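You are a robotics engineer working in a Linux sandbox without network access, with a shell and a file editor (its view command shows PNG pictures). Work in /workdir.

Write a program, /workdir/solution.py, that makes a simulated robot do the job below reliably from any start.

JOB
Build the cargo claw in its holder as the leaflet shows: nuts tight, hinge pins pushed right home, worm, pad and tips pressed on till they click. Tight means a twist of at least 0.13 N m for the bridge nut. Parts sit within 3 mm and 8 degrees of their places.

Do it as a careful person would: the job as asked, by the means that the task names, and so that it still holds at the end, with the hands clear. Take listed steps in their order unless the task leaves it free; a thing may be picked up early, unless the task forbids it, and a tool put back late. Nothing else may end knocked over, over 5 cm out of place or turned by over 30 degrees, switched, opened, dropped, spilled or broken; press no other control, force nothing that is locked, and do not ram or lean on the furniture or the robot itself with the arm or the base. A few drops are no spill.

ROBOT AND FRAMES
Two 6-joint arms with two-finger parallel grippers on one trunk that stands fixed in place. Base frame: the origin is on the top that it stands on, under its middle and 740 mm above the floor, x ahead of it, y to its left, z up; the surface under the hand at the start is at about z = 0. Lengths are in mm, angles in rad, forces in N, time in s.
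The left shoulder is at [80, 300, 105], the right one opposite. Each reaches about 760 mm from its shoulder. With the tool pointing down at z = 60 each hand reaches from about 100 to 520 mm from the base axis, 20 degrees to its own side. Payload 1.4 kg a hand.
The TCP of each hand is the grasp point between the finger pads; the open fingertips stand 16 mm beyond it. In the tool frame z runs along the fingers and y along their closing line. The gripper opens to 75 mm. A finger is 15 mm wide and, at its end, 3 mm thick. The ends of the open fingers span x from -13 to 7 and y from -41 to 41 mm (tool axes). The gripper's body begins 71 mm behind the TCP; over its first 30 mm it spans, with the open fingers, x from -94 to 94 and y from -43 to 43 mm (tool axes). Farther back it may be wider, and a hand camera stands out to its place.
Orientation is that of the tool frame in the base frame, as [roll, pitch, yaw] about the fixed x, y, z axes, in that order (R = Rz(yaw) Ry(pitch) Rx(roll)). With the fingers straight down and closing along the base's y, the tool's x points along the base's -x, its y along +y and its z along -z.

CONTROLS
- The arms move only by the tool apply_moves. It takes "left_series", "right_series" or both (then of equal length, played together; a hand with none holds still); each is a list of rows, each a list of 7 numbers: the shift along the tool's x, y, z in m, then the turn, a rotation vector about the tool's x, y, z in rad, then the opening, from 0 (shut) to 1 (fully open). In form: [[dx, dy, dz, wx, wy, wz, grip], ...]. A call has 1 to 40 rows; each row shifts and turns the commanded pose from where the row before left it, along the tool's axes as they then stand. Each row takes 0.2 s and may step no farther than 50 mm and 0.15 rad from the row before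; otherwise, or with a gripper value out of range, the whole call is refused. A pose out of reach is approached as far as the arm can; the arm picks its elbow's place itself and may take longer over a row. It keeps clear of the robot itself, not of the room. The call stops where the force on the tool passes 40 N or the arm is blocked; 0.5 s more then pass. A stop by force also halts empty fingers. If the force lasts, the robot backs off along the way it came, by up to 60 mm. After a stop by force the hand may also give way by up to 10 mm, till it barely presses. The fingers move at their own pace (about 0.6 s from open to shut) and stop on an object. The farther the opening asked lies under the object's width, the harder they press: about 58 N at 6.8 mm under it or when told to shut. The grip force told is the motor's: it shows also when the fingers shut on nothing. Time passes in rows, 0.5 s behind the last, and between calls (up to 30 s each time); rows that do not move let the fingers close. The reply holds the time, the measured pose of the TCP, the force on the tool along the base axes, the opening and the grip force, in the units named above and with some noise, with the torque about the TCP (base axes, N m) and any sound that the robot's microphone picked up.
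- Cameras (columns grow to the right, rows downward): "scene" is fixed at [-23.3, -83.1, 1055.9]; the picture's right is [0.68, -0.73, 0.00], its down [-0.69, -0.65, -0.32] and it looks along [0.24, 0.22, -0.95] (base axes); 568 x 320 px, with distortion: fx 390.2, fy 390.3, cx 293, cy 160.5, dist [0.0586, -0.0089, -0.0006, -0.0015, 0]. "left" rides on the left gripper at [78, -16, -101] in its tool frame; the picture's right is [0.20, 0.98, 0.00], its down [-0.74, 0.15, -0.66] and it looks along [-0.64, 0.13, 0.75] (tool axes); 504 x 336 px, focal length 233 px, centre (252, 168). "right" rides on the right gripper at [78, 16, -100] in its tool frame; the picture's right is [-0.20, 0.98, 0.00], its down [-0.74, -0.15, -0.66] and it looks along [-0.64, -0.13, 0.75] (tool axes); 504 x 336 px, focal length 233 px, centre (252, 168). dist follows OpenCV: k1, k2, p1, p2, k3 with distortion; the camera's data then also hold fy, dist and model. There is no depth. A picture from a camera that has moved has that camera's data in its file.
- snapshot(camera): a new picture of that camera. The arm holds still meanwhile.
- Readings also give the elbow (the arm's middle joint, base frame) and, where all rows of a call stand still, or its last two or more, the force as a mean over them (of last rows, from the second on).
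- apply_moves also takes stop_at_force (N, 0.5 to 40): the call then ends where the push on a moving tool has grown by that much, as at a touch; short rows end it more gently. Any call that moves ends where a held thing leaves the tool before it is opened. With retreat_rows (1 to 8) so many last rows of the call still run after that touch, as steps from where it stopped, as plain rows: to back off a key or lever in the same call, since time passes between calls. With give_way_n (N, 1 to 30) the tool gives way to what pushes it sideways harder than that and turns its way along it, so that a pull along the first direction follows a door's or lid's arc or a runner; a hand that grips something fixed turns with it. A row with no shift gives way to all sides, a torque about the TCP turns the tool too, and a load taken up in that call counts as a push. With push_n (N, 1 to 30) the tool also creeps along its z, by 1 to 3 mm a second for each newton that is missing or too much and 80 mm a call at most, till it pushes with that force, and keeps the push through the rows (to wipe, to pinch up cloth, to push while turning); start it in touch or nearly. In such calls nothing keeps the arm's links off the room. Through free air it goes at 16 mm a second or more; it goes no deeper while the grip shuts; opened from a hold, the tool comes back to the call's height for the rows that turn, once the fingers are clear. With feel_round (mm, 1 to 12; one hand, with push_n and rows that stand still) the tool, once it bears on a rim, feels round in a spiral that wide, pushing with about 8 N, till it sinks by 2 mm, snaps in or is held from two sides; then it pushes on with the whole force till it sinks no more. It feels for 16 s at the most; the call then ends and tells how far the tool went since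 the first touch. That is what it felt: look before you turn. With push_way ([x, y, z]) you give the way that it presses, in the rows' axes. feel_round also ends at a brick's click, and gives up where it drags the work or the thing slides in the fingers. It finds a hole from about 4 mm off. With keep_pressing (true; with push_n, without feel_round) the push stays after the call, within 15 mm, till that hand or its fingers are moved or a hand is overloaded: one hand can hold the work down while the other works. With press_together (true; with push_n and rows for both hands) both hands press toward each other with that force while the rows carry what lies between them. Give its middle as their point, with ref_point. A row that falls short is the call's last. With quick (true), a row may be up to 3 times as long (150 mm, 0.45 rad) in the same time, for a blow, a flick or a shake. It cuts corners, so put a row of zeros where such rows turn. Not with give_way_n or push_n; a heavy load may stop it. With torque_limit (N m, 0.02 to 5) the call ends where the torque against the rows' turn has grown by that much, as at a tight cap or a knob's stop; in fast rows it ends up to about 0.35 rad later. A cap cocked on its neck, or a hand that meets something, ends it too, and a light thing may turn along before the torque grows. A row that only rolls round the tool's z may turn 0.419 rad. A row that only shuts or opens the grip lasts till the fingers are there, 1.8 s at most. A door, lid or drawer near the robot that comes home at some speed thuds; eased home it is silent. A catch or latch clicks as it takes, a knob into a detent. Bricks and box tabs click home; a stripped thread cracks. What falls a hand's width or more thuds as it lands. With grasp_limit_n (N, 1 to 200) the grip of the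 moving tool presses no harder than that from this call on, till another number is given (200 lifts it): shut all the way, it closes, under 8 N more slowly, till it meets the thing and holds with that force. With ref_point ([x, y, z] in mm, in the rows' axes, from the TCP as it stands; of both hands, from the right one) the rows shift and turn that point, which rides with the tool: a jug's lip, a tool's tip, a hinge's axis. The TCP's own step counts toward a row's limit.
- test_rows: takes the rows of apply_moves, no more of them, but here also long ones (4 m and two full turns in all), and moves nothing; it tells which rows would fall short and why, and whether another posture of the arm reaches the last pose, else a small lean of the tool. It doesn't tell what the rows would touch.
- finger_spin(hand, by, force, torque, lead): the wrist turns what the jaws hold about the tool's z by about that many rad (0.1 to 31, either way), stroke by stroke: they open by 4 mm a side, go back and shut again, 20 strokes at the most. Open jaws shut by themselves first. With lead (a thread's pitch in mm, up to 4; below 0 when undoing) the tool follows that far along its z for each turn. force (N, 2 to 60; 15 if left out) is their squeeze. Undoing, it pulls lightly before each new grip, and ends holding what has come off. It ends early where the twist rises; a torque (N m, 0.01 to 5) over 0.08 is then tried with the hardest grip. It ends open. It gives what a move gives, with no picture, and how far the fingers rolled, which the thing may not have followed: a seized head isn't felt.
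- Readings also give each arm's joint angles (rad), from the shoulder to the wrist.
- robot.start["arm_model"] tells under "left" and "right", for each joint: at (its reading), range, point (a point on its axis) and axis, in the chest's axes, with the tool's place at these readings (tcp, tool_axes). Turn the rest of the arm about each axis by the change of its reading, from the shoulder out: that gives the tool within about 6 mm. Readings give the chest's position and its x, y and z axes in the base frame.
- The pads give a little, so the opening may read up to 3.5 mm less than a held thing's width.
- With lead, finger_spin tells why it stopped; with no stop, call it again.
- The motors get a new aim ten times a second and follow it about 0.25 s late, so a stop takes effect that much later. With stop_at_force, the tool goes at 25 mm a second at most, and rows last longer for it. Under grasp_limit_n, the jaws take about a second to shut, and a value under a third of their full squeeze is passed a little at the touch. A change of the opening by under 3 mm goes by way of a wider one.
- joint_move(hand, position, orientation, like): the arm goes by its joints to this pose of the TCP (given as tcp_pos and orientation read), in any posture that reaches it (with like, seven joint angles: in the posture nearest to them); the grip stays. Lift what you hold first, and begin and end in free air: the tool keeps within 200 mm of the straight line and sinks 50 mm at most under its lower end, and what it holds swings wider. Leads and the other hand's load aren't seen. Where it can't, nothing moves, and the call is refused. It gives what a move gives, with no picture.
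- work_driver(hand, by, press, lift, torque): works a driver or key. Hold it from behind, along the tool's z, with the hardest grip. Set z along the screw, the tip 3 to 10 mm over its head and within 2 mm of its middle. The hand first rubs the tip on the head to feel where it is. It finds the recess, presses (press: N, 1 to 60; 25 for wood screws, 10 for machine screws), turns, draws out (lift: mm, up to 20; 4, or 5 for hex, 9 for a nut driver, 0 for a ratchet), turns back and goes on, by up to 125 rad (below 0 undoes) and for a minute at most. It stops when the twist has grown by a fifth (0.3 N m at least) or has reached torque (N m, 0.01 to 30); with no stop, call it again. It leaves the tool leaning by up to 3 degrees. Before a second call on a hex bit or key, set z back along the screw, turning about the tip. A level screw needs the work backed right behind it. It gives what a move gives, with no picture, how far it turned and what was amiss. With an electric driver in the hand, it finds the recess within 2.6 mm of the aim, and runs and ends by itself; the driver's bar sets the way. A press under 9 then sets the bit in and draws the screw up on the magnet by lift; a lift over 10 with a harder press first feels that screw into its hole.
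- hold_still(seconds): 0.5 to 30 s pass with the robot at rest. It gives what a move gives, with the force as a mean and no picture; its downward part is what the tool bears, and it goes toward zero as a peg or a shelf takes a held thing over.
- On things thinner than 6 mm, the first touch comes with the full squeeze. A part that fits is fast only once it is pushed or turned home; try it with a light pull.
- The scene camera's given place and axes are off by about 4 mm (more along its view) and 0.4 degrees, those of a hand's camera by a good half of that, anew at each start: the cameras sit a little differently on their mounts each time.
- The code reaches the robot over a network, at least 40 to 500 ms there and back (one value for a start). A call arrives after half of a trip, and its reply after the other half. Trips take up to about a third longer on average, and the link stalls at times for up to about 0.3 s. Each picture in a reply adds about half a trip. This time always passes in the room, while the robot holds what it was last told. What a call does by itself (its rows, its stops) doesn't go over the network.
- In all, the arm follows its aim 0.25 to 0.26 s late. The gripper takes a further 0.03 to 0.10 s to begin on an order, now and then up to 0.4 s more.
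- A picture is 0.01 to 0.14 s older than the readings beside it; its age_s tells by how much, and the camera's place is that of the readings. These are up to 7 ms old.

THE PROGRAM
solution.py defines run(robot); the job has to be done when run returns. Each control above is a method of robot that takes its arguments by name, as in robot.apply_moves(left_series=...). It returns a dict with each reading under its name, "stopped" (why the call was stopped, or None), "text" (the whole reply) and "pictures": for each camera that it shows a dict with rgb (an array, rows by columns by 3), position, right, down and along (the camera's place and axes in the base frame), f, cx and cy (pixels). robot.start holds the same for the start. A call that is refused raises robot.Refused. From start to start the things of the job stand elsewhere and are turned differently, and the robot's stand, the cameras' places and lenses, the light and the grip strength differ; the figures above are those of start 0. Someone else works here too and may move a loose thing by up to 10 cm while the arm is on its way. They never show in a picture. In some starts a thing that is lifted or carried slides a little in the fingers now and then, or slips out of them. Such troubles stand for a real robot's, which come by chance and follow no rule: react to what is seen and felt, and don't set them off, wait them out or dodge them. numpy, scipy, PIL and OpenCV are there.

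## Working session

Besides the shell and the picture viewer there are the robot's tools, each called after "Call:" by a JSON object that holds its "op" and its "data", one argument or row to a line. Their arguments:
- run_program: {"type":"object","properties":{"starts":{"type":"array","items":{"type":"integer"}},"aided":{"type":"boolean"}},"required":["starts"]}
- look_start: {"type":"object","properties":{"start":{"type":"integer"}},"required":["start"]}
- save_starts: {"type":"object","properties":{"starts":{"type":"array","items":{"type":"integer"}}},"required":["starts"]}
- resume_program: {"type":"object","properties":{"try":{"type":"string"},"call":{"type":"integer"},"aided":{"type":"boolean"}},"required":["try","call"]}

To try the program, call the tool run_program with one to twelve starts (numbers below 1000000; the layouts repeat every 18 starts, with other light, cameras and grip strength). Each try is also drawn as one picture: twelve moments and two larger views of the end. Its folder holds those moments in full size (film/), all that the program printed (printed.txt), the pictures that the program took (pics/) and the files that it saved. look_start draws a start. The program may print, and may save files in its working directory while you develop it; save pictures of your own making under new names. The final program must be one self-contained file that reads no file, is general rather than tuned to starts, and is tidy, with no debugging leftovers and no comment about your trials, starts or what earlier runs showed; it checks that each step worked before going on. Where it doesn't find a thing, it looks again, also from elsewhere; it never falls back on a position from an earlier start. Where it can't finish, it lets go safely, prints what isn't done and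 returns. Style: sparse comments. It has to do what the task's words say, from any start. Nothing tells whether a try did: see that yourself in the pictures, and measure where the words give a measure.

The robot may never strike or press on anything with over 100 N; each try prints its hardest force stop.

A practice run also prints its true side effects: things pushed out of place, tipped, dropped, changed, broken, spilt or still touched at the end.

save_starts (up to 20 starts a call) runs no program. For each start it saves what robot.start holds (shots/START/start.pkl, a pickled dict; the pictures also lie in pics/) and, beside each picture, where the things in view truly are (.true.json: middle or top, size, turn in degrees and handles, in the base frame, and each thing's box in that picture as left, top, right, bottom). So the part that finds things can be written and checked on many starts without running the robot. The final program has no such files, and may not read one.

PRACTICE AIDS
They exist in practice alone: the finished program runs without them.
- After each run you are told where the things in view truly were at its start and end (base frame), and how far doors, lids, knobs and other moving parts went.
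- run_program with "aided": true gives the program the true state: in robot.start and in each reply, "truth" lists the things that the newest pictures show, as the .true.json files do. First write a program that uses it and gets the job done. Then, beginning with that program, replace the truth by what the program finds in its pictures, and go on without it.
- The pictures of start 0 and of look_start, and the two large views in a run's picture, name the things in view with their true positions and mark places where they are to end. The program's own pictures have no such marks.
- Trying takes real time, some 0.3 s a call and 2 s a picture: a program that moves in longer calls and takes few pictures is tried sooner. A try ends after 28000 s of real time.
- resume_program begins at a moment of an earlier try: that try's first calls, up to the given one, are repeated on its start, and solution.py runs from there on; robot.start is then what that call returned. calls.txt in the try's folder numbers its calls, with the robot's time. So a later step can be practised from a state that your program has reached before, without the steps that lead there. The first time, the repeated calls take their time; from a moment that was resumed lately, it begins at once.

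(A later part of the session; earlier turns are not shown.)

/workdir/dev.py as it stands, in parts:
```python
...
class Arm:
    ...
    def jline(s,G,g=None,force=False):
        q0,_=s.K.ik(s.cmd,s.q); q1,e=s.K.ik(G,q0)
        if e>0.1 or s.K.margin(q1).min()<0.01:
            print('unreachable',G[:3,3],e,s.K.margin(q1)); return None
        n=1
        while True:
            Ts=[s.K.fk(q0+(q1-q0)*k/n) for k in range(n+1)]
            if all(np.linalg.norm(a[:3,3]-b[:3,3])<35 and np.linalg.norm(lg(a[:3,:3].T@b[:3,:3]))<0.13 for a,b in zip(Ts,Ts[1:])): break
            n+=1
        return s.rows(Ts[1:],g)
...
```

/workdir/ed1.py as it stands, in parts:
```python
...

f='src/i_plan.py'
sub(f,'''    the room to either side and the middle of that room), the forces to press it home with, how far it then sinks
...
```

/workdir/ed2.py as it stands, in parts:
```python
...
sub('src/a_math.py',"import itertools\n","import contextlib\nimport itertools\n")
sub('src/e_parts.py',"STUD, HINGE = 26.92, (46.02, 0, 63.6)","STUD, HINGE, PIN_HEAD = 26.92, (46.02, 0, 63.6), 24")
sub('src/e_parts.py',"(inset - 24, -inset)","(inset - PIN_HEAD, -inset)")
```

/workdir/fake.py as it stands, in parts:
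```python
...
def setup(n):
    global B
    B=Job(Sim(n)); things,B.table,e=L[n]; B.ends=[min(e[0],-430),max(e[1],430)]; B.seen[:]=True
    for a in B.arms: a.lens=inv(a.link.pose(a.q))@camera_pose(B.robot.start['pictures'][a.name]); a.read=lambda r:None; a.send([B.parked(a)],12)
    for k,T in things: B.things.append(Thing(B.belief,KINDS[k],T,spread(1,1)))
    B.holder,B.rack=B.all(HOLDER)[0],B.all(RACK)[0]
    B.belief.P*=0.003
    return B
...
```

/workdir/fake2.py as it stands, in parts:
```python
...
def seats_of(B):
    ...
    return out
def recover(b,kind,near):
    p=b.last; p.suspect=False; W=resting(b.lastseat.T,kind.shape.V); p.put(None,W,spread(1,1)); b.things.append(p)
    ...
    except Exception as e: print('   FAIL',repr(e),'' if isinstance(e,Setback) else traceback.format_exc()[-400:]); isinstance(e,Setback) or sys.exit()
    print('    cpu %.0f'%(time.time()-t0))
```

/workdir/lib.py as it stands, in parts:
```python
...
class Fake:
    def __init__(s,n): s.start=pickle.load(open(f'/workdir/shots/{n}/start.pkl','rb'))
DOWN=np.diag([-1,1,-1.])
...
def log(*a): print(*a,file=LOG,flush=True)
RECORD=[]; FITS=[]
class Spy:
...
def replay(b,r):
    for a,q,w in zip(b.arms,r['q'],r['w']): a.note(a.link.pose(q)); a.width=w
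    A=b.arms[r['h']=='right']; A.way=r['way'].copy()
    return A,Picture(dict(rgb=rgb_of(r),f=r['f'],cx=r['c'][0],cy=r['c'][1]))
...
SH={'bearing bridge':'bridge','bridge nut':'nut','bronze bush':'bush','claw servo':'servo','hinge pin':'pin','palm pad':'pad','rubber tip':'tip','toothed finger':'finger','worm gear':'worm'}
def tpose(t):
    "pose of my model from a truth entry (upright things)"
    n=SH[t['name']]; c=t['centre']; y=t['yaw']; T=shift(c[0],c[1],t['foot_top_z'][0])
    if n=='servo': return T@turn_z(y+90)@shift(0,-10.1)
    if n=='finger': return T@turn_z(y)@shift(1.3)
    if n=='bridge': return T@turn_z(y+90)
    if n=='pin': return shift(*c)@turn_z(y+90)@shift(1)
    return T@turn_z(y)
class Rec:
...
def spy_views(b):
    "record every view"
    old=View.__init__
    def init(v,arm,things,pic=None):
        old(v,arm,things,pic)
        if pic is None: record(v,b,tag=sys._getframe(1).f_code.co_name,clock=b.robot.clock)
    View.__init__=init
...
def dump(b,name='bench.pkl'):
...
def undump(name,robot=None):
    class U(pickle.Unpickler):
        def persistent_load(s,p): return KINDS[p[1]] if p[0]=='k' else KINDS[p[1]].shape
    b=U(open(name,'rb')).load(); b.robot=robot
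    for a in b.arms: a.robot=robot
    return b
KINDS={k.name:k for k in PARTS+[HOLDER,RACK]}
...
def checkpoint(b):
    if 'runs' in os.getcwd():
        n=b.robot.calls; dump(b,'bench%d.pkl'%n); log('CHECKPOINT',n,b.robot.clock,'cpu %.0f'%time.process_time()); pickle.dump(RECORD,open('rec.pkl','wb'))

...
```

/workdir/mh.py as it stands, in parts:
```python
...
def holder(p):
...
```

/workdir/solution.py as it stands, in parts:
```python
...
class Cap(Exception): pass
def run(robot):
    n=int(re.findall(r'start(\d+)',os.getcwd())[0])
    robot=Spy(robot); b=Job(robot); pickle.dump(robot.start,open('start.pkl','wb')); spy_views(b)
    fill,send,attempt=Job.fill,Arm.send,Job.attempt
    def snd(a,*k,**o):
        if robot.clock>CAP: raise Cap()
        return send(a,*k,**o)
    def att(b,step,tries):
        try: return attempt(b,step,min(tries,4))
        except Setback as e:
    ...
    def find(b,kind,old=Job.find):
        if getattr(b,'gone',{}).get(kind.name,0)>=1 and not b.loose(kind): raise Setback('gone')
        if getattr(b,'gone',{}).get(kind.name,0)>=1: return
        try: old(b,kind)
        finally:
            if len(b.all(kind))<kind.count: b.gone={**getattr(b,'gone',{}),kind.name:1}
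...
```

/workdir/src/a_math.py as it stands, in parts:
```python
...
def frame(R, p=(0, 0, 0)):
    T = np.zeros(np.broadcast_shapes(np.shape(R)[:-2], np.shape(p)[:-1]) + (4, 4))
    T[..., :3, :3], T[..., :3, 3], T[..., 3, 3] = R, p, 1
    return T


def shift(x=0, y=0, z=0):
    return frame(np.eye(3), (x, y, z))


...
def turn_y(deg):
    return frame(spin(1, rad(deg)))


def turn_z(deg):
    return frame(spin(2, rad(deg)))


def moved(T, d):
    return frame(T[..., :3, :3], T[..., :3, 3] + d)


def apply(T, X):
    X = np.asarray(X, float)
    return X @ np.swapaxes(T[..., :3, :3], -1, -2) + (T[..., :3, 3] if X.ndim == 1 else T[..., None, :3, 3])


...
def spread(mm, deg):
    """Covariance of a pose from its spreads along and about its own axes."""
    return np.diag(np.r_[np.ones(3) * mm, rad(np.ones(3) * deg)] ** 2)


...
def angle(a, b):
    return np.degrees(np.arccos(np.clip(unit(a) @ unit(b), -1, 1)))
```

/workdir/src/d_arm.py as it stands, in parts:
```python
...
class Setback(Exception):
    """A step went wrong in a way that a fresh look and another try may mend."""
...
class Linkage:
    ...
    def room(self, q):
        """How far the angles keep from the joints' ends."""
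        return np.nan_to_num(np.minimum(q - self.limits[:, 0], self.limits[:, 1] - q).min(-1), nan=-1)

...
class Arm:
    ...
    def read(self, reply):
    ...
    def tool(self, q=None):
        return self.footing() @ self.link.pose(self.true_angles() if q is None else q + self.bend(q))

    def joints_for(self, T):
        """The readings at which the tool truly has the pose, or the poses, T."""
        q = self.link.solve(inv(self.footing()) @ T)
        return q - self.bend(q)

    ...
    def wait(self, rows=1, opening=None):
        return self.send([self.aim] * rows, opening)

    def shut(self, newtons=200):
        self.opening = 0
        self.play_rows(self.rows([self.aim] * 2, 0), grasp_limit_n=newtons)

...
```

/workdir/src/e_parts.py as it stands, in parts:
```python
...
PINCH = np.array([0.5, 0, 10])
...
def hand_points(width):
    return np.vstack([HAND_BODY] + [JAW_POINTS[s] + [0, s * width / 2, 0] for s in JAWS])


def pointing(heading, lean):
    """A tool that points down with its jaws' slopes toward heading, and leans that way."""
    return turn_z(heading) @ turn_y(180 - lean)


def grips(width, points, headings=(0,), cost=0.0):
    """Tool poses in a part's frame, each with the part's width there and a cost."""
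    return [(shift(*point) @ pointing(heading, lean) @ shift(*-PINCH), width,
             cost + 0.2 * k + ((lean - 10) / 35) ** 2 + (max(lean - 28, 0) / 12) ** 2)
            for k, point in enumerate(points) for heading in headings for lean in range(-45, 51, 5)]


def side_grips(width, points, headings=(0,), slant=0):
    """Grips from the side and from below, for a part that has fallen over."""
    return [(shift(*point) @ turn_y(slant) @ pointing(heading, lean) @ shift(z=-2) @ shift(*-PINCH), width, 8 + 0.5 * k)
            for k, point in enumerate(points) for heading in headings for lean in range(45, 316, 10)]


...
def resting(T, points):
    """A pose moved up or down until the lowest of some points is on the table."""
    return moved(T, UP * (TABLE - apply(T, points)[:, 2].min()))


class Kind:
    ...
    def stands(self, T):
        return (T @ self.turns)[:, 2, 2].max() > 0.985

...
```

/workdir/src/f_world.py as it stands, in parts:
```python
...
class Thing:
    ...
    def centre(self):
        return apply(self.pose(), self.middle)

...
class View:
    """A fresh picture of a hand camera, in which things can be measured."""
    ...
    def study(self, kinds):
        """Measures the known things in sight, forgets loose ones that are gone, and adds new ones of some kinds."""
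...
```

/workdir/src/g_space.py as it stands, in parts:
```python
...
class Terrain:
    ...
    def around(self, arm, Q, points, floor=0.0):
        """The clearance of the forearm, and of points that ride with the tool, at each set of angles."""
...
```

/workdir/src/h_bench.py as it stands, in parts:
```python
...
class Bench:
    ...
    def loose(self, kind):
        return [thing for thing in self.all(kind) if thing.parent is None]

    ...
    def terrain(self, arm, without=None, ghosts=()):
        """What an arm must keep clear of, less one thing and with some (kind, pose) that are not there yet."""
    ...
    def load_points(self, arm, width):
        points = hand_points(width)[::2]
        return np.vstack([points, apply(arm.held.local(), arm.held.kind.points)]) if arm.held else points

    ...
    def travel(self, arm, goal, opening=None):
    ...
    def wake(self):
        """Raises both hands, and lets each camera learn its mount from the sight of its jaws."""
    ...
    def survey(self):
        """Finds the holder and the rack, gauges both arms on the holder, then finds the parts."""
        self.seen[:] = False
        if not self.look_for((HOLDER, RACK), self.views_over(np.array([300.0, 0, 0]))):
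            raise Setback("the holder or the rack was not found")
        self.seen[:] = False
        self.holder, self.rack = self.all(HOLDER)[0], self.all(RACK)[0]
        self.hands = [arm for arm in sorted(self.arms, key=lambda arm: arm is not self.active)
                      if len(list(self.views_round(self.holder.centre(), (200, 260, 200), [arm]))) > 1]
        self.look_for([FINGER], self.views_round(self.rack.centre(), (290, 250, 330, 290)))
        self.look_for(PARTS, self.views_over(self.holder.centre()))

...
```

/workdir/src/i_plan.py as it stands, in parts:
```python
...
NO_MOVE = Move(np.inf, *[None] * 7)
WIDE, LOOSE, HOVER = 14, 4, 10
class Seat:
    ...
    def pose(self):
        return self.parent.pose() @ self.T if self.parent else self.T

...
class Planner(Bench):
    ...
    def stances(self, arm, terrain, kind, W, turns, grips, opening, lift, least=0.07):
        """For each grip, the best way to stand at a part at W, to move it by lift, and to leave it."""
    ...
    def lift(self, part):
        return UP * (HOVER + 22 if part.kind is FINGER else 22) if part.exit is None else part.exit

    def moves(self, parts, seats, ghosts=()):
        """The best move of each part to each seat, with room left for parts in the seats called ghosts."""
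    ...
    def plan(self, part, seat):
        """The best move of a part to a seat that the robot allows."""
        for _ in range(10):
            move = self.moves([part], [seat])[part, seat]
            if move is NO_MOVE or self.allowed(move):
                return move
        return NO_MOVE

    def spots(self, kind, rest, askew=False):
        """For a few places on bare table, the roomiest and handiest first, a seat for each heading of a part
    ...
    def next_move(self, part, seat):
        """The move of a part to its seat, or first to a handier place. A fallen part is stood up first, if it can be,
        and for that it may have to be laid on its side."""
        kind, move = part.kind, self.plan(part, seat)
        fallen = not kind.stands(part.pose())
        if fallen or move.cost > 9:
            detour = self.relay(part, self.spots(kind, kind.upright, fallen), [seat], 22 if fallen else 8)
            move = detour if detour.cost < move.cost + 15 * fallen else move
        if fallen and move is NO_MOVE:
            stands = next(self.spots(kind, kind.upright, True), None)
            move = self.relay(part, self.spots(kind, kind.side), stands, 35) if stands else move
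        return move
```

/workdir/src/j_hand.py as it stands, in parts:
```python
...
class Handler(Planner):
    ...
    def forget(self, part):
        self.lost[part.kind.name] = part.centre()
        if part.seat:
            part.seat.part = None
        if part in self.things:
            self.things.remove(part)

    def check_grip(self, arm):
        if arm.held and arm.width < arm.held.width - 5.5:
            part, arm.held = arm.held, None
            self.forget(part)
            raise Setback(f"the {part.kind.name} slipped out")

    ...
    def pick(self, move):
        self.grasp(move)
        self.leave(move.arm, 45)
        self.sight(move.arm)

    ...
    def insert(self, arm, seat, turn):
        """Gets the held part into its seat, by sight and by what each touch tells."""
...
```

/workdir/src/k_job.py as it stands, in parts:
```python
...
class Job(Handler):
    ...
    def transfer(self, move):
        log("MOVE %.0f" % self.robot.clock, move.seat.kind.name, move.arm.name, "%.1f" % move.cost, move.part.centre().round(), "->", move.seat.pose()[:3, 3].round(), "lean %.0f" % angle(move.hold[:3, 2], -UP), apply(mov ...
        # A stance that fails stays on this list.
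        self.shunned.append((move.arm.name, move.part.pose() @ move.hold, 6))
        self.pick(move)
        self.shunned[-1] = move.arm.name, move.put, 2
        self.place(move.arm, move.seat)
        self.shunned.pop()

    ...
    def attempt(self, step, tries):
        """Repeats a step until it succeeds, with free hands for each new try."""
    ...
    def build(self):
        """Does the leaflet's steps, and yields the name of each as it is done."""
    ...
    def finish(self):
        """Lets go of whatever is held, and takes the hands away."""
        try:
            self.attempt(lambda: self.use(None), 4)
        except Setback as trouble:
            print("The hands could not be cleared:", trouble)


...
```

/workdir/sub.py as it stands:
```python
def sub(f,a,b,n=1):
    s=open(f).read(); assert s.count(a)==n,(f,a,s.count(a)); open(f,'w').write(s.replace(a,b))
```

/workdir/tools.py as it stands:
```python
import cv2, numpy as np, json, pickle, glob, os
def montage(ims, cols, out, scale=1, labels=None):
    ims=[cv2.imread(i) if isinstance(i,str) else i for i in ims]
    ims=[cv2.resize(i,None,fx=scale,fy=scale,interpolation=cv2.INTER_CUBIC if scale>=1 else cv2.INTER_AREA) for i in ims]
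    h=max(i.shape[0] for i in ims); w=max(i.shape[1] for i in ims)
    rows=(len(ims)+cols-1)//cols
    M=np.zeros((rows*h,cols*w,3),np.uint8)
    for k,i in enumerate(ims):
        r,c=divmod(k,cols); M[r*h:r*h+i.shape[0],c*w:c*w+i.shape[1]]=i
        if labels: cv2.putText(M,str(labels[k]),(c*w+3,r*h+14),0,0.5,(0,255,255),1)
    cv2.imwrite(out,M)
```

```bash
cd /workdir; python - <<'E'
from sub import sub
sub('src/i_plan.py',"self.spots(kind, kind.side), stands","self.spots(kind, kind.side, True), stands")
E
cat > fake3.py <<'E'
"offline: which grips exist for fallen parts?"
import sys; ARG=sys.argv[1:]; sys.argv=sys.argv[:1]
from fake import *
exec(open('fake2.py').read().split("def recover")[0].split("SEAT={}")[1])
lib.log=lambda *a:None
rng=np.random.default_rng(int(ARG[0])); kind=KINDS[ARG[1]]
rest=resting(eval(ARG[2]),kind.shape.V)
for _ in range(int(ARG[3])):
    n=int(rng.integers(18)); B=setup(n); S=seats_of(B)[kind.name]; part=B.all(kind)[0]
    while True:
        p=np.array([rng.uniform(130,380),B.holder.centre()[1]+rng.uniform(-220,220),0])
        if min(norm(apply(t.pose(),t.shape.V)[:,:2]-p[:2],axis=1).min() for t in B.things)>kind.radius*0.6+12 and abs(p-B.holder.centre())[:2].max()>80+kind.radius*0.6: break
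    h=rng.uniform(0,360); W=turn_z(h)@rest; part.put(None,moved(W,p-apply(W,kind.middle)*[1,1,0]),spread(1,1))
    t0=time.time(); o=[]
    for arm in B.hands:
        st=sum([B.stances(arm,B.terrain(arm,part),kind,part.pose(),kind.turns,kind.grips[kind.widths==w],w+WIDE,B.lift(part)) for w in np.unique(kind.widths)],[])
        g=np.vstack([kind.grips[kind.widths==w] for w in np.unique(kind.widths)]); ok=np.isfinite([s.cost for s in st])
        L=sorted({round(angle(T[:3,2],-UP)) for T in g[ok]}); o.append((arm.name[0],int(ok.sum()),L[:1]+L[-1:]))
    m=B.next_move(part,S[0])
    print(n,p.round(),round(h),o,'->','%.1f'%m.cost, '' if m is NO_MOVE else ('seat' if m.seat.parent else 'up' if kind.stands(m.seat.T) else 'side',round(angle(m.hold[:3,2],-UP))),'cpu %.0f'%(time.time()-t0),flush=True)
E
export OMP_NUM_THREADS=1; (timeout 250 python fake3.py 1 finger "turn_x(90)" 10 > o1.txt 2>&1 &) ; timeout 250 python fake3.py 2 tip "turn_x(180)" 4;  timeout 250 python fake3.py 2 tip "turn_x(90)" 8; sleep 20; cat o1.txt
```

```text
15 [205.  69.   0.] 33 [('l', 9, [135, 175]), ('r', 5, [155, 175])] -> 25.4 ('side', 145) cpu 10
4 [280. 184.   0.] 68 [('l', 7, [135, 175]), ('r', 1, [155, 155])] -> 28.3 ('side', 145) cpu 10
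15 [199.   0.   0.] 202 [('l', 9, [135, 175]), ('r', 5, [155, 175])] -> 26.9 ('side', 135) cpu 12
0 [168.  97.   0.] 241 [('l', 9, [135, 175]), ('r', 6, [145, 175])] -> 26.4 ('side', 145) cpu 11
15 [205.  69.   0.] 33 [('l', 6, [75, 125]), ('r', 4, [75, 105])] -> 23.5 ('side', 85) cpu 11
4 [280. 184.   0.] 68 [('l', 4, [95, 125]), ('r', 0, [])] -> 27.7 ('side', 95) cpu 10
15 [199.   0.   0.] 202 [('l', 6, [55, 105]), ('r', 5, [75, 115])] -> 15.7 ('up', 55) cpu 3
0 [168.  97.   0.] 241 [('l', 3, [55, 75]), ('r', 7, [65, 115])] -> 14.8 ('up', 55) cpu 4
17 [288. 142.   0.] 246 [('l', 7, [55, 115]), ('r', 1, [85, 85])] -> 15.0 ('up', 55) cpu 3
7 [ 228. -211.    0.] 125 [('l', 0, []), ('r', 2, [85, 95])] -> 25.7 ('side', 95) cpu 10
10 [353. -58.   0.] 115 [('l', 7, [85, 125]), ('r', 5, [85, 125])] -> 23.0 ('side', 95) cpu 11
9 [ 303. -188.    0.] 38 [('l', 2, [115, 125]), ('r', 12, [55, 125])] -> 13.9 ('up', 55) cpu 4
8 [368. -24.   0.] 342 [('l', 11, [69, 94]), ('r', 9, [78, 94])] -> inf  cpu 37
9 [208. -49.   0.] 298 [('l', 11, [77, 94]), ('r', 9, [77, 94])] -> inf  cpu 37
4 [ 267. -125.    0.] 271 [('l', 6, [86, 102]), ('r', 13, [69, 102])] -> inf  cpu 37
```

```bash
cd /workdir; cat o1.txt | tail -7; pkill -f fake3; cat > t15.py <<'E'
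import sys; sys.argv=sys.argv[:1]
from fake import *
lib.log=lambda *a:None
B=setup(9); kind=FINGER
side=np.flatnonzero(kind.costs>=8); side=[i for i in side if kind.widths[i]!=12]
for i in side:
    T=kind.grips[i]
    if abs(T[1,2])>0.5 and T[1,2]>0: print(kind.widths[i],apply(T,PINCH),T[:3,2],T[:3,0],'tilt %.0f'%angle(T[:3,2],-UP),end=' | '); 
    else: continue
    best=np.inf
    if T[2,2]<-0.3:
      for stops in list(B.spots(kind,kind.upright))[:2]:
        for arm in B.hands:
            t=B.terrain(arm)
            for s in stops: best=min(best,B.stances(arm,t,kind,s.pose(),s.turns,T[None],kind.widths[i]+LOOSE,UP*10)[0].cost)
    print('%.1f'%best)
E
python t15.py
```

```text
8 [368. -24.   0.] 342 [('l', 11, [69, 94]), ('r', 9, [78, 94])] -> inf  cpu 37
9 [208. -49.   0.] 298 [('l', 11, [77, 94]), ('r', 9, [77, 94])] -> inf  cpu 37
4 [ 267. -125.    0.] 271 [('l', 6, [86, 102]), ('r', 13, [69, 102])] -> inf  cpu 37
12.2 [16.08 -1.81 69.73] [ 0.21  0.91 -0.37] [ 0.45 -0.42 -0.78] tilt 69 | inf
12.2 [16.24 -1.93 69.45] [ 0.13  0.97 -0.22] [ 0.48 -0.26 -0.84] tilt 77 | inf
12.2 [16.41 -1.99 69.15] [ 0.04  1.   -0.08] [ 0.5  -0.09 -0.86] tilt 86 | inf
12.2 [16.59 -1.99 68.85] [-0.04  1.    0.08] [ 0.5   0.09 -0.86] tilt 94 | inf
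12.2 [16.76 -1.93 68.55] [-0.13  0.97  0.22] [ 0.48  0.26 -0.84] tilt 103 | inf
12.2 [16.92 -1.81 68.27] [-0.21  0.91  0.37] [ 0.45  0.42 -0.78] tilt 111 | inf
12.2 [16.24 -1.93 69.45] [ 0.13  0.97 -0.22] [-0.48  0.26  0.84] tilt 77 | inf
12.2 [16.08 -1.81 69.73] [ 0.21  0.91 -0.37] [-0.45  0.42  0.78] tilt 69 | inf
12.2 [15.93 -1.64 69.99] [ 0.29  0.82 -0.5 ] [-0.41  0.57  0.71] tilt 60 | 11.2
12.2 [15.79 -1.41 70.22] [ 0.35  0.71 -0.61] [-0.35  0.71  0.61] tilt 52 | 8.3
12.2 [12.24 -1.93 76.45] [ 0.13  0.97 -0.22] [ 0.48 -0.26 -0.84] tilt 77 | inf
12.2 [12.41 -1.99 76.15] [ 0.04  1.   -0.08] [ 0.5  -0.09 -0.86] tilt 86 | inf
12.2 [12.59 -1.99 75.85] [-0.04  1.    0.08] [ 0.5   0.09 -0.86] tilt 94 | inf
12.2 [12.76 -1.93 75.55] [-0.13  0.97  0.22] [ 0.48  0.26 -0.84] tilt 103 | inf
12.2 [12.92 -1.81 75.27] [-0.21  0.91  0.37] [ 0.45  0.42 -0.78] tilt 111 | inf
12.2 [13.07 -1.64 75.01] [-0.29  0.82  0.5 ] [ 0.41  0.57 -0.71] tilt 120 | inf
12.2 [13.21 -1.41 74.78] [-0.35  0.71  0.61] [ 0.35  0.71 -0.61] tilt 128 | inf
12.2 [13.32 -1.15 74.58] [-0.41  0.57  0.71] [ 0.29  0.82 -0.5 ] tilt 135 | inf
12.2 [12.59 -1.99 75.85] [-0.04  1.    0.08] [-0.5  -0.09  0.86] tilt 94 | inf
12.2 [12.41 -1.99 76.15] [ 0.04  1.   -0.08] [-0.5   0.09  0.86] tilt 86 | inf
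12.2 [12.24 -1.93 76.45] [ 0.13  0.97 -0.22] [-0.48  0.26  0.84] tilt 77 | inf
12.2 [12.08 -1.81 76.73] [ 0.21  0.91 -0.37] [-0.45  0.42  0.78] tilt 69 | inf
12.2 [11.93 -1.64 76.99] [ 0.29  0.82 -0.5 ] [-0.41  0.57  0.71] tilt 60 | 10.8
12.2 [11.79 -1.41 77.22] [ 0.35  0.71 -0.61] [-0.35  0.71  0.61] tilt 52 | 8.3
14.0 [ 9.79 -1.93 39.43] [-0.14  0.97 -0.21] [-0.54 -0.26 -0.8 ] tilt 78 | inf
14.0 [ 9.6  -1.99 39.14] [-0.05  1.   -0.07] [-0.56 -0.09 -0.83] tilt 86 | inf
14.0 [ 9.4  -1.99 38.86] [0.05 1.   0.07] [-0.56  0.09 -0.83] tilt 94 | inf
14.0 [ 9.21 -1.93 38.57] [0.14 0.97 0.21] [-0.54  0.26 -0.8 ] tilt 102 | inf
14.0 [ 9.03 -1.81 38.3 ] [0.24 0.91 0.35] [-0.51  0.42 -0.75] tilt 111 | inf
14.0 [ 8.86 -1.64 38.05] [0.32 0.82 0.48] [-0.46  0.57 -0.68] tilt 118 | inf
14.0 [ 8.71 -1.41 37.83] [0.4  0.71 0.59] [-0.4   0.71 -0.59] tilt 126 | inf
14.0 [ 9.6  -1.99 39.14] [-0.05  1.   -0.07] [0.56 0.09 0.83] tilt 86 | inf
14.0 [ 9.79 -1.93 39.43] [-0.14  0.97 -0.21] [0.54 0.26 0.8 ] tilt 78 | inf
14.0 [ 9.97 -1.81 39.7 ] [-0.24  0.91 -0.35] [0.51 0.42 0.75] tilt 69 | inf
14.0 [10.14 -1.64 39.95] [-0.32  0.82 -0.48] [0.46 0.57 0.68] tilt 62 | inf
14.0 [10.29 -1.41 40.17] [-0.4   0.71 -0.59] [0.4  0.71 0.59] tilt 54 | 10.5
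14.0 [13.9  -1.99 45.36] [0.05 1.   0.07] [-0.56  0.09 -0.83] tilt 94 | inf
14.0 [13.71 -1.93 45.07] [0.14 0.97 0.21] [-0.54  0.26 -0.8 ] tilt 102 | inf
14.0 [13.53 -1.81 44.8 ] [0.24 0.91 0.35] [-0.51  0.42 -0.75] tilt 111 | inf
14.0 [13.36 -1.64 44.55] [0.32 0.82 0.48] [-0.46  0.57 -0.68] tilt 118 | inf
14.0 [13.21 -1.41 44.33] [0.4  0.71 0.59] [-0.4   0.71 -0.59] tilt 126 | inf
14.0 [13.08 -1.15 44.14] [0.46 0.57 0.68] [-0.32  0.82 -0.48] tilt 133 | inf
14.0 [13.71 -1.93 45.07] [0.14 0.97 0.21] [ 0.54 -0.26  0.8 ] tilt 102 | inf
14.0 [13.9  -1.99 45.36] [0.05 1.   0.07] [ 0.56 -0.09  0.83] tilt 94 | inf
14.0 [14.1  -1.99 45.64] [-0.05  1.   -0.07] [0.56 0.09 0.83] tilt 86 | inf
14.0 [14.29 -1.93 45.93] [-0.14  0.97 -0.21] [0.54 0.26 0.8 ] tilt 78 | inf
14.0 [14.47 -1.81 46.2 ] [-0.24  0.91 -0.35] [0.51 0.42 0.75] tilt 69 | inf
14.0 [14.64 -1.64 46.45] [-0.32  0.82 -0.48] [0.46 0.57 0.68] tilt 62 | 13.6
14.0 [14.79 -1.41 46.67] [-0.4   0.71 -0.59] [0.4  0.71 0.59] tilt 54 | 10.4
```

```bash
cd /workdir; cat > t15.py <<'E'
import sys; sys.argv=sys.argv[:1]
from fake import *
lib.log=lambda *a:None
B=setup(9); kind=FINGER
side=np.flatnonzero(kind.costs>=8); side=[i for i in side if kind.widths[i]!=12]
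for i in side:
    T=kind.grips[i]; W=kind.side
    if T[2,2]<-0.3 and (W@T)[2,2]<0:
        X=apply(W@T,hand_points(26)); k=X[:,2].argmin()
        print(kind.widths[i],apply(T,PINCH),T[:3,2],T[:3,0],'tilt %.0f %.0f'%(angle(T[:3,2],-UP),angle((W@T)[:3,2],-UP)),'low %.1f'%X[k,2],hand_points(26)[k],end=' | ')
        best=np.inf;n=0
        for stops in list(B.spots(kind,kind.side))[:2]:
          for arm in B.hands:
            t=B.terrain(arm)
            for s in stops: c=B.stances(arm,t,kind,s.pose(),s.turns,T[None],kind.widths[i]+WIDE,UP*32)[0].cost; best=min(best,c); n+=np.isfinite(c)
        print('%.1f'%best,n)
E
python t15.py
```

```text
12.2 [16.08  1.81 69.73] [ 0.21 -0.91 -0.37] [-0.45 -0.42  0.78] tilt 69 25 low 0.8 [  5.9 -13.   16. ] | inf 0
12.2 [15.93  1.64 69.99] [ 0.29 -0.82 -0.5 ] [-0.41 -0.57  0.71] tilt 60 35 low 0.3 [  5.9 -13.   16. ] | inf 0
12.2 [15.79  1.41 70.22] [ 0.35 -0.71 -0.61] [-0.35 -0.71  0.61] tilt 52 45 low 0.1 [  5.9 -13.   16. ] | inf 0
12.2 [16.08  1.81 69.73] [ 0.21 -0.91 -0.37] [ 0.45  0.42 -0.78] tilt 69 25 low 1.6 [-3. 13. 16.] | 1.2 14
12.2 [12.08  1.81 76.73] [ 0.21 -0.91 -0.37] [-0.45 -0.42  0.78] tilt 69 25 low 0.8 [  5.9 -13.   16. ] | inf 0
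12.2 [11.93  1.64 76.99] [ 0.29 -0.82 -0.5 ] [-0.41 -0.57  0.71] tilt 60 35 low 0.3 [  5.9 -13.   16. ] | inf 0
12.2 [11.79  1.41 77.22] [ 0.35 -0.71 -0.61] [-0.35 -0.71  0.61] tilt 52 45 low 0.1 [  5.9 -13.   16. ] | inf 0
14.0 [ 9.97  1.81 39.7 ] [-0.24 -0.91 -0.35] [ 0.51 -0.42  0.75] tilt 69 25 low 0.8 [  5.9 -13.   16. ] | inf 0
14.0 [10.14  1.64 39.95] [-0.32 -0.82 -0.48] [ 0.46 -0.57  0.68] tilt 62 35 low 0.3 [  5.9 -13.   16. ] | inf 0
14.0 [10.29  1.41 40.17] [-0.4  -0.71 -0.59] [ 0.4  -0.71  0.59] tilt 54 45 low 0.1 [  5.9 -13.   16. ] | inf 0
14.0 [14.47  1.81 46.2 ] [-0.24 -0.91 -0.35] [ 0.51 -0.42  0.75] tilt 69 25 low 0.8 [  5.9 -13.   16. ] | inf 0
14.0 [14.64  1.64 46.45] [-0.32 -0.82 -0.48] [ 0.46 -0.57  0.68] tilt 62 35 low 0.3 [  5.9 -13.   16. ] | inf 0
14.0 [14.79  1.41 46.67] [-0.4  -0.71 -0.59] [ 0.4  -0.71  0.59] tilt 54 45 low 0.1 [  5.9 -13.   16. ] | inf 0
```

```bash
cd /workdir; python - <<'E'
from sub import sub
sub('src/e_parts.py','''    """Grips from the side and from below, for a part that has fallen over."""
    return [(shift(*point) @ turn_y(slant) @ pointing(heading, lean) @ shift(z=-2) @ shift(*-PINCH), width, 8 + 0.5 * k)
''','''    """Grips from the side and from below, for a part that has fallen over; shallow, to clear the table."""
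    depth = lambda lean: shift(*-PINCH) @ shift(z=-2 - 3 * abs(np.sin(rad(2 * lean))))
    return [(shift(*point) @ turn_y(slant) @ pointing(heading, lean) @ depth(lean), width, 8 + 0.5 * k)
''')
E
export OMP_NUM_THREADS=1; (timeout 200 python fake3.py 1 finger "turn_x(90)" 8 > o1.txt 2>&1 &) ; timeout 250 python fake3.py 2 tip "turn_x(90)" 8;  timeout 250 python fake3.py 3 servo "turn_x(90)" 2; timeout 250 python fake3.py 3 pad "turn_x(90)" 3; cat o1.txt
```

```text
15 [205.  69.   0.] 33 [('l', 7, [75, 135]), ('r', 4, [75, 105])] -> 23.1 ('side', 105) cpu 10
4 [280. 184.   0.] 68 [('l', 5, [95, 135]), ('r', 0, [])] -> 27.3 ('side', 95) cpu 10
15 [199.   0.   0.] 202 [('l', 7, [45, 105]), ('r', 5, [75, 115])] -> 13.9 ('up', 45) cpu 3
0 [168.  97.   0.] 241 [('l', 5, [45, 75]), ('r', 6, [65, 105])] -> 14.4 ('up', 45) cpu 4
17 [288. 142.   0.] 246 [('l', 8, [45, 115]), ('r', 1, [85, 85])] -> 14.3 ('up', 45) cpu 3
7 [ 228. -211.    0.] 125 [('l', 0, []), ('r', 2, [85, 95])] -> 25.1 ('side', 85) cpu 10
10 [353. -58.   0.] 115 [('l', 9, [85, 135]), ('r', 6, [85, 135])] -> 22.8 ('side', 95) cpu 11
9 [ 303. -188.    0.] 38 [('l', 3, [115, 135]), ('r', 14, [55, 135])] -> 13.9 ('up', 55) cpu 4
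14 [277.  47.   0.] 344 [('l', 23, [85, 135]), ('r', 13, [45, 85])] -> 19.3 ('up', 55) cpu 6
1 [ 201. -304.    0.] 251 [('l', 0, []), ('r', 4, [95, 105])] -> inf  cpu 22
14 [189.  75.   0.] 210 [('l', 9, [40, 105]), ('r', 6, [75, 125])] -> 11.4 ('up', 45) cpu 4
1 [ 154. -398.    0.] 172 [('l', 0, []), ('r', 16, [45, 115])] -> 10.7 ('up', 45) cpu 4
4 [314. -87.   0.] 141 [('l', 13, [45, 115]), ('r', 7, [75, 135])] -> 9.6 ('up', 45) cpu 4
8 [368. -24.   0.] 342 [('l', 19, [69, 103]), ('r', 25, [52, 94])] -> 27.9 ('up', 54) cpu 10
9 [208. -49.   0.] 298 [('l', 24, [69, 126]), ('r', 20, [54, 94])] -> 31.0 ('up', 54) cpu 13
4 [ 267. -125.    0.] 271 [('l', 19, [52, 118]), ('r', 30, [52, 103])] -> 25.9 ('up', 52) cpu 12
7 [ 243. -234.    0.] 145 [('l', 3, [54, 62]), ('r', 23, [77, 118])] -> 31.0 ('up', 54) cpu 14
16 [200. -84.   0.] 353 [('l', 23, [86, 128]), ('r', 21, [52, 102])] -> 30.7 ('up', 52) cpu 12
3 [140.  -4.   0.] 165 [('l', 26, [52, 102]), ('r', 21, [77, 118])] -> 25.4 ('seat', 60) cpu 23
6 [301. -42.   0.] 69 [('l', 26, [78, 128]), ('r', 29, [52, 126])] -> 29.5 ('up', 52) cpu 13
```

```bash
cd /workdir; pkill -f fake3; cat > drive.py <<'E'
import sys; sys.path.insert(0,'/workdir')
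from lib import *
import traceback,resource
CAP=930
class Cap(Exception): pass
def alltruth(b,kind): return [(t['centre'],t['yaw'],t['foot_top_z']) for t in b.robot.truth or [] if SH.get(t['name'])==kind.name]
def drop_test(b,kind,rng,onto):
    part=b.loose(kind)[int(rng.integers(len(b.loose(kind))))]; others=[t for t in b.all(kind) if t is not part]
    def table(): 
        S=next(b.spots(kind,kind.upright)); return S
    def drop():
        if part not in b.things: return
        S=table(); M=b.moves([part],S); m=b.plan(part,min(S,key=lambda s:M[part,s].cost))
        if m is NO_MOVE: raise Setback('no pick')
        log('MOVE %.0f'%b.robot.clock,kind.name,m.arm.name,'for drop'); b.pick(m); arm=m.arm
        for _ in range(300):
            d=rng.uniform(-1,1,2)*(60 if onto else 170); p=b.holder.centre()*[1,1,0]+np.r_[d,rng.uniform(110,140) if onto else rng.uniform(50,130)]+UP*45*(kind is FINGER)
            if not onto and (abs(d).max()<105 or not 150<p[0]<340): continue
            q=arm.joints_for(frame((turn_z(rng.uniform(-40,40))@arm.tool())[:3,:3],p))
            if arm.link.room(q)>0.1 and b.terrain(arm).around(arm,q[None],b.load_points(arm,arm.width))[0]>=5: break
        b.travel(arm,q); log('DROP %.0f'%b.robot.clock,kind.name,part.centre().round()); arm.wait(2,part.width+5); arm.shut()
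        try: b.check_grip(arm)
        except Setback: pass
    b.attempt(drop,2)
    def step():
        P=[t for t in b.find(kind) if t not in others]
        if not P: raise Setback('not found')
        p=P[-1]
        if kind.stands(p.pose()) and abs(p.pose()[2,3]-kind.upright[2,3])<1 and getattr(p,'moved',0): return True
        S=table(); M=b.moves([p],S) if kind.stands(p.pose()) else None
        seat=min(S,key=lambda s:M[p,s].cost) if M else S[0]
        m=b.next_move(p,seat)
        if m is NO_MOVE: b.forget(p); raise Setback('unreachable')
        b.transfer(m); p.moved=1
    for _ in range(4):
        if b.attempt(step,3): return log('RECOVERED %.0f'%b.robot.clock,kind.name,alltruth(b,kind))
def run(robot):
    n=int(re.findall(r'start(\d+)',os.getcwd())[0])
    robot=Spy(robot); b=Job(robot); pickle.dump(robot.start,open('start.pkl','wb')); spy_views(b)
    fill,send=Job.fill,Arm.send
    def snd(a,*k,**o):
        if robot.clock>CAP: raise Cap()
        return send(a,*k,**o)
    def fil(b,seats):
        if seats[0].kind in (BUSH,BRIDGE,PAD): return [b.holder]
        if seats[0].kind is NUT: return []
        return fill(b,seats)
    Job.fill,Arm.send=fil,snd
    try:
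        b.wake(); b.attempt(b.survey,2); dump(b)
        log('SURVEY',robot.clock,[a.name for a in b.hands],b.ends,{k.name:len(b.all(k)) for k in PARTS if len(b.all(k))!=k.count})
        if n in (0,7,11,15): list(b.build()); b.finish()
        else:
            rng=np.random.default_rng(n)
            K={1:'tip finger servo pin nut',2:'finger tip worm pad pin',3:'pin tip finger bush bridge',4:'tip nut finger pin worm',
               5:'finger pad tip pin servo',6:'tip bridge finger nut pin',9:'finger pin bush tip pad',13:'tip servo finger worm pin'}[n].split()
            for i,k in enumerate(K*2):
                try: drop_test(b,KINDS[k],rng,(i+n)%3==0)
                except Setback as e: log('FAILED %.0f'%robot.clock,k,e); KINDS[k].count=len(b.all(KINDS[k]))
                except ValueError: log('CRASH',traceback.format_exc()[-500:])
                checkpoint(b)
    except Cap: log('CAPPED')
    except Exception: log('CRASH',traceback.format_exc()[-900:])
    log('END',robot.clock,len(RECORD),'cpu %.0f'%time.process_time(),'rss',resource.getrusage(0).ru_maxrss//1000)
    pickle.dump(RECORD,open('rec.pkl','wb')); dump(b,'end.pkl')
E
cp drive.py solution.py
cat > t16.py <<'E'
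"offline smoke test of recover() with recorded pictures"
from lib import *
import lib
R=Rec('runs/018_start3'); b=undump('runs/018_start3/end.pkl'); b.lost={}; b.sought=PARTS; b.robot=type('r',(),dict(clock=0,truth=None))
for t in b.things: t.suspect=False
ids=iter([241,242,243,244,245,246])
def look_at(point,distance,arms=None,unlike=()):
    r=R.rec[next(ids)]; A,pic=replay(b,r); v=View(A,b.things,pic); v.study(b.sought); v.sight=UP; return v
b.look_at=look_at
b.things[:]=[t for t in b.things if t.kind is not TIP or t.parent]
print(len(b.all(TIP))); TIP.count=len(b.all(TIP))+1
b.recover(TIP,np.array([273,-300,50.]))
E
python t16.py 2>&1 | grep -v "   fallen" | tail -20
```

```text
3
  spot [ 271.22 -300.41    7.1 ] True
  glimpse #-1 1 [ 270.97 -305.13    2.58]
  glimpse #-1 2 [ 271.94 -302.53    5.12]
  glimpse #-1 3 [ 272.57 -301.77    6.97]
FOUND 0 tip 0.84 False [ 273.91 -302.37    6.23] [1.   0.06 0.  ] [-0.01  0.09  1.  ] []
```

```bash
cd /workdir; cp -r src bak/src_019
```

```text
(no output)
```

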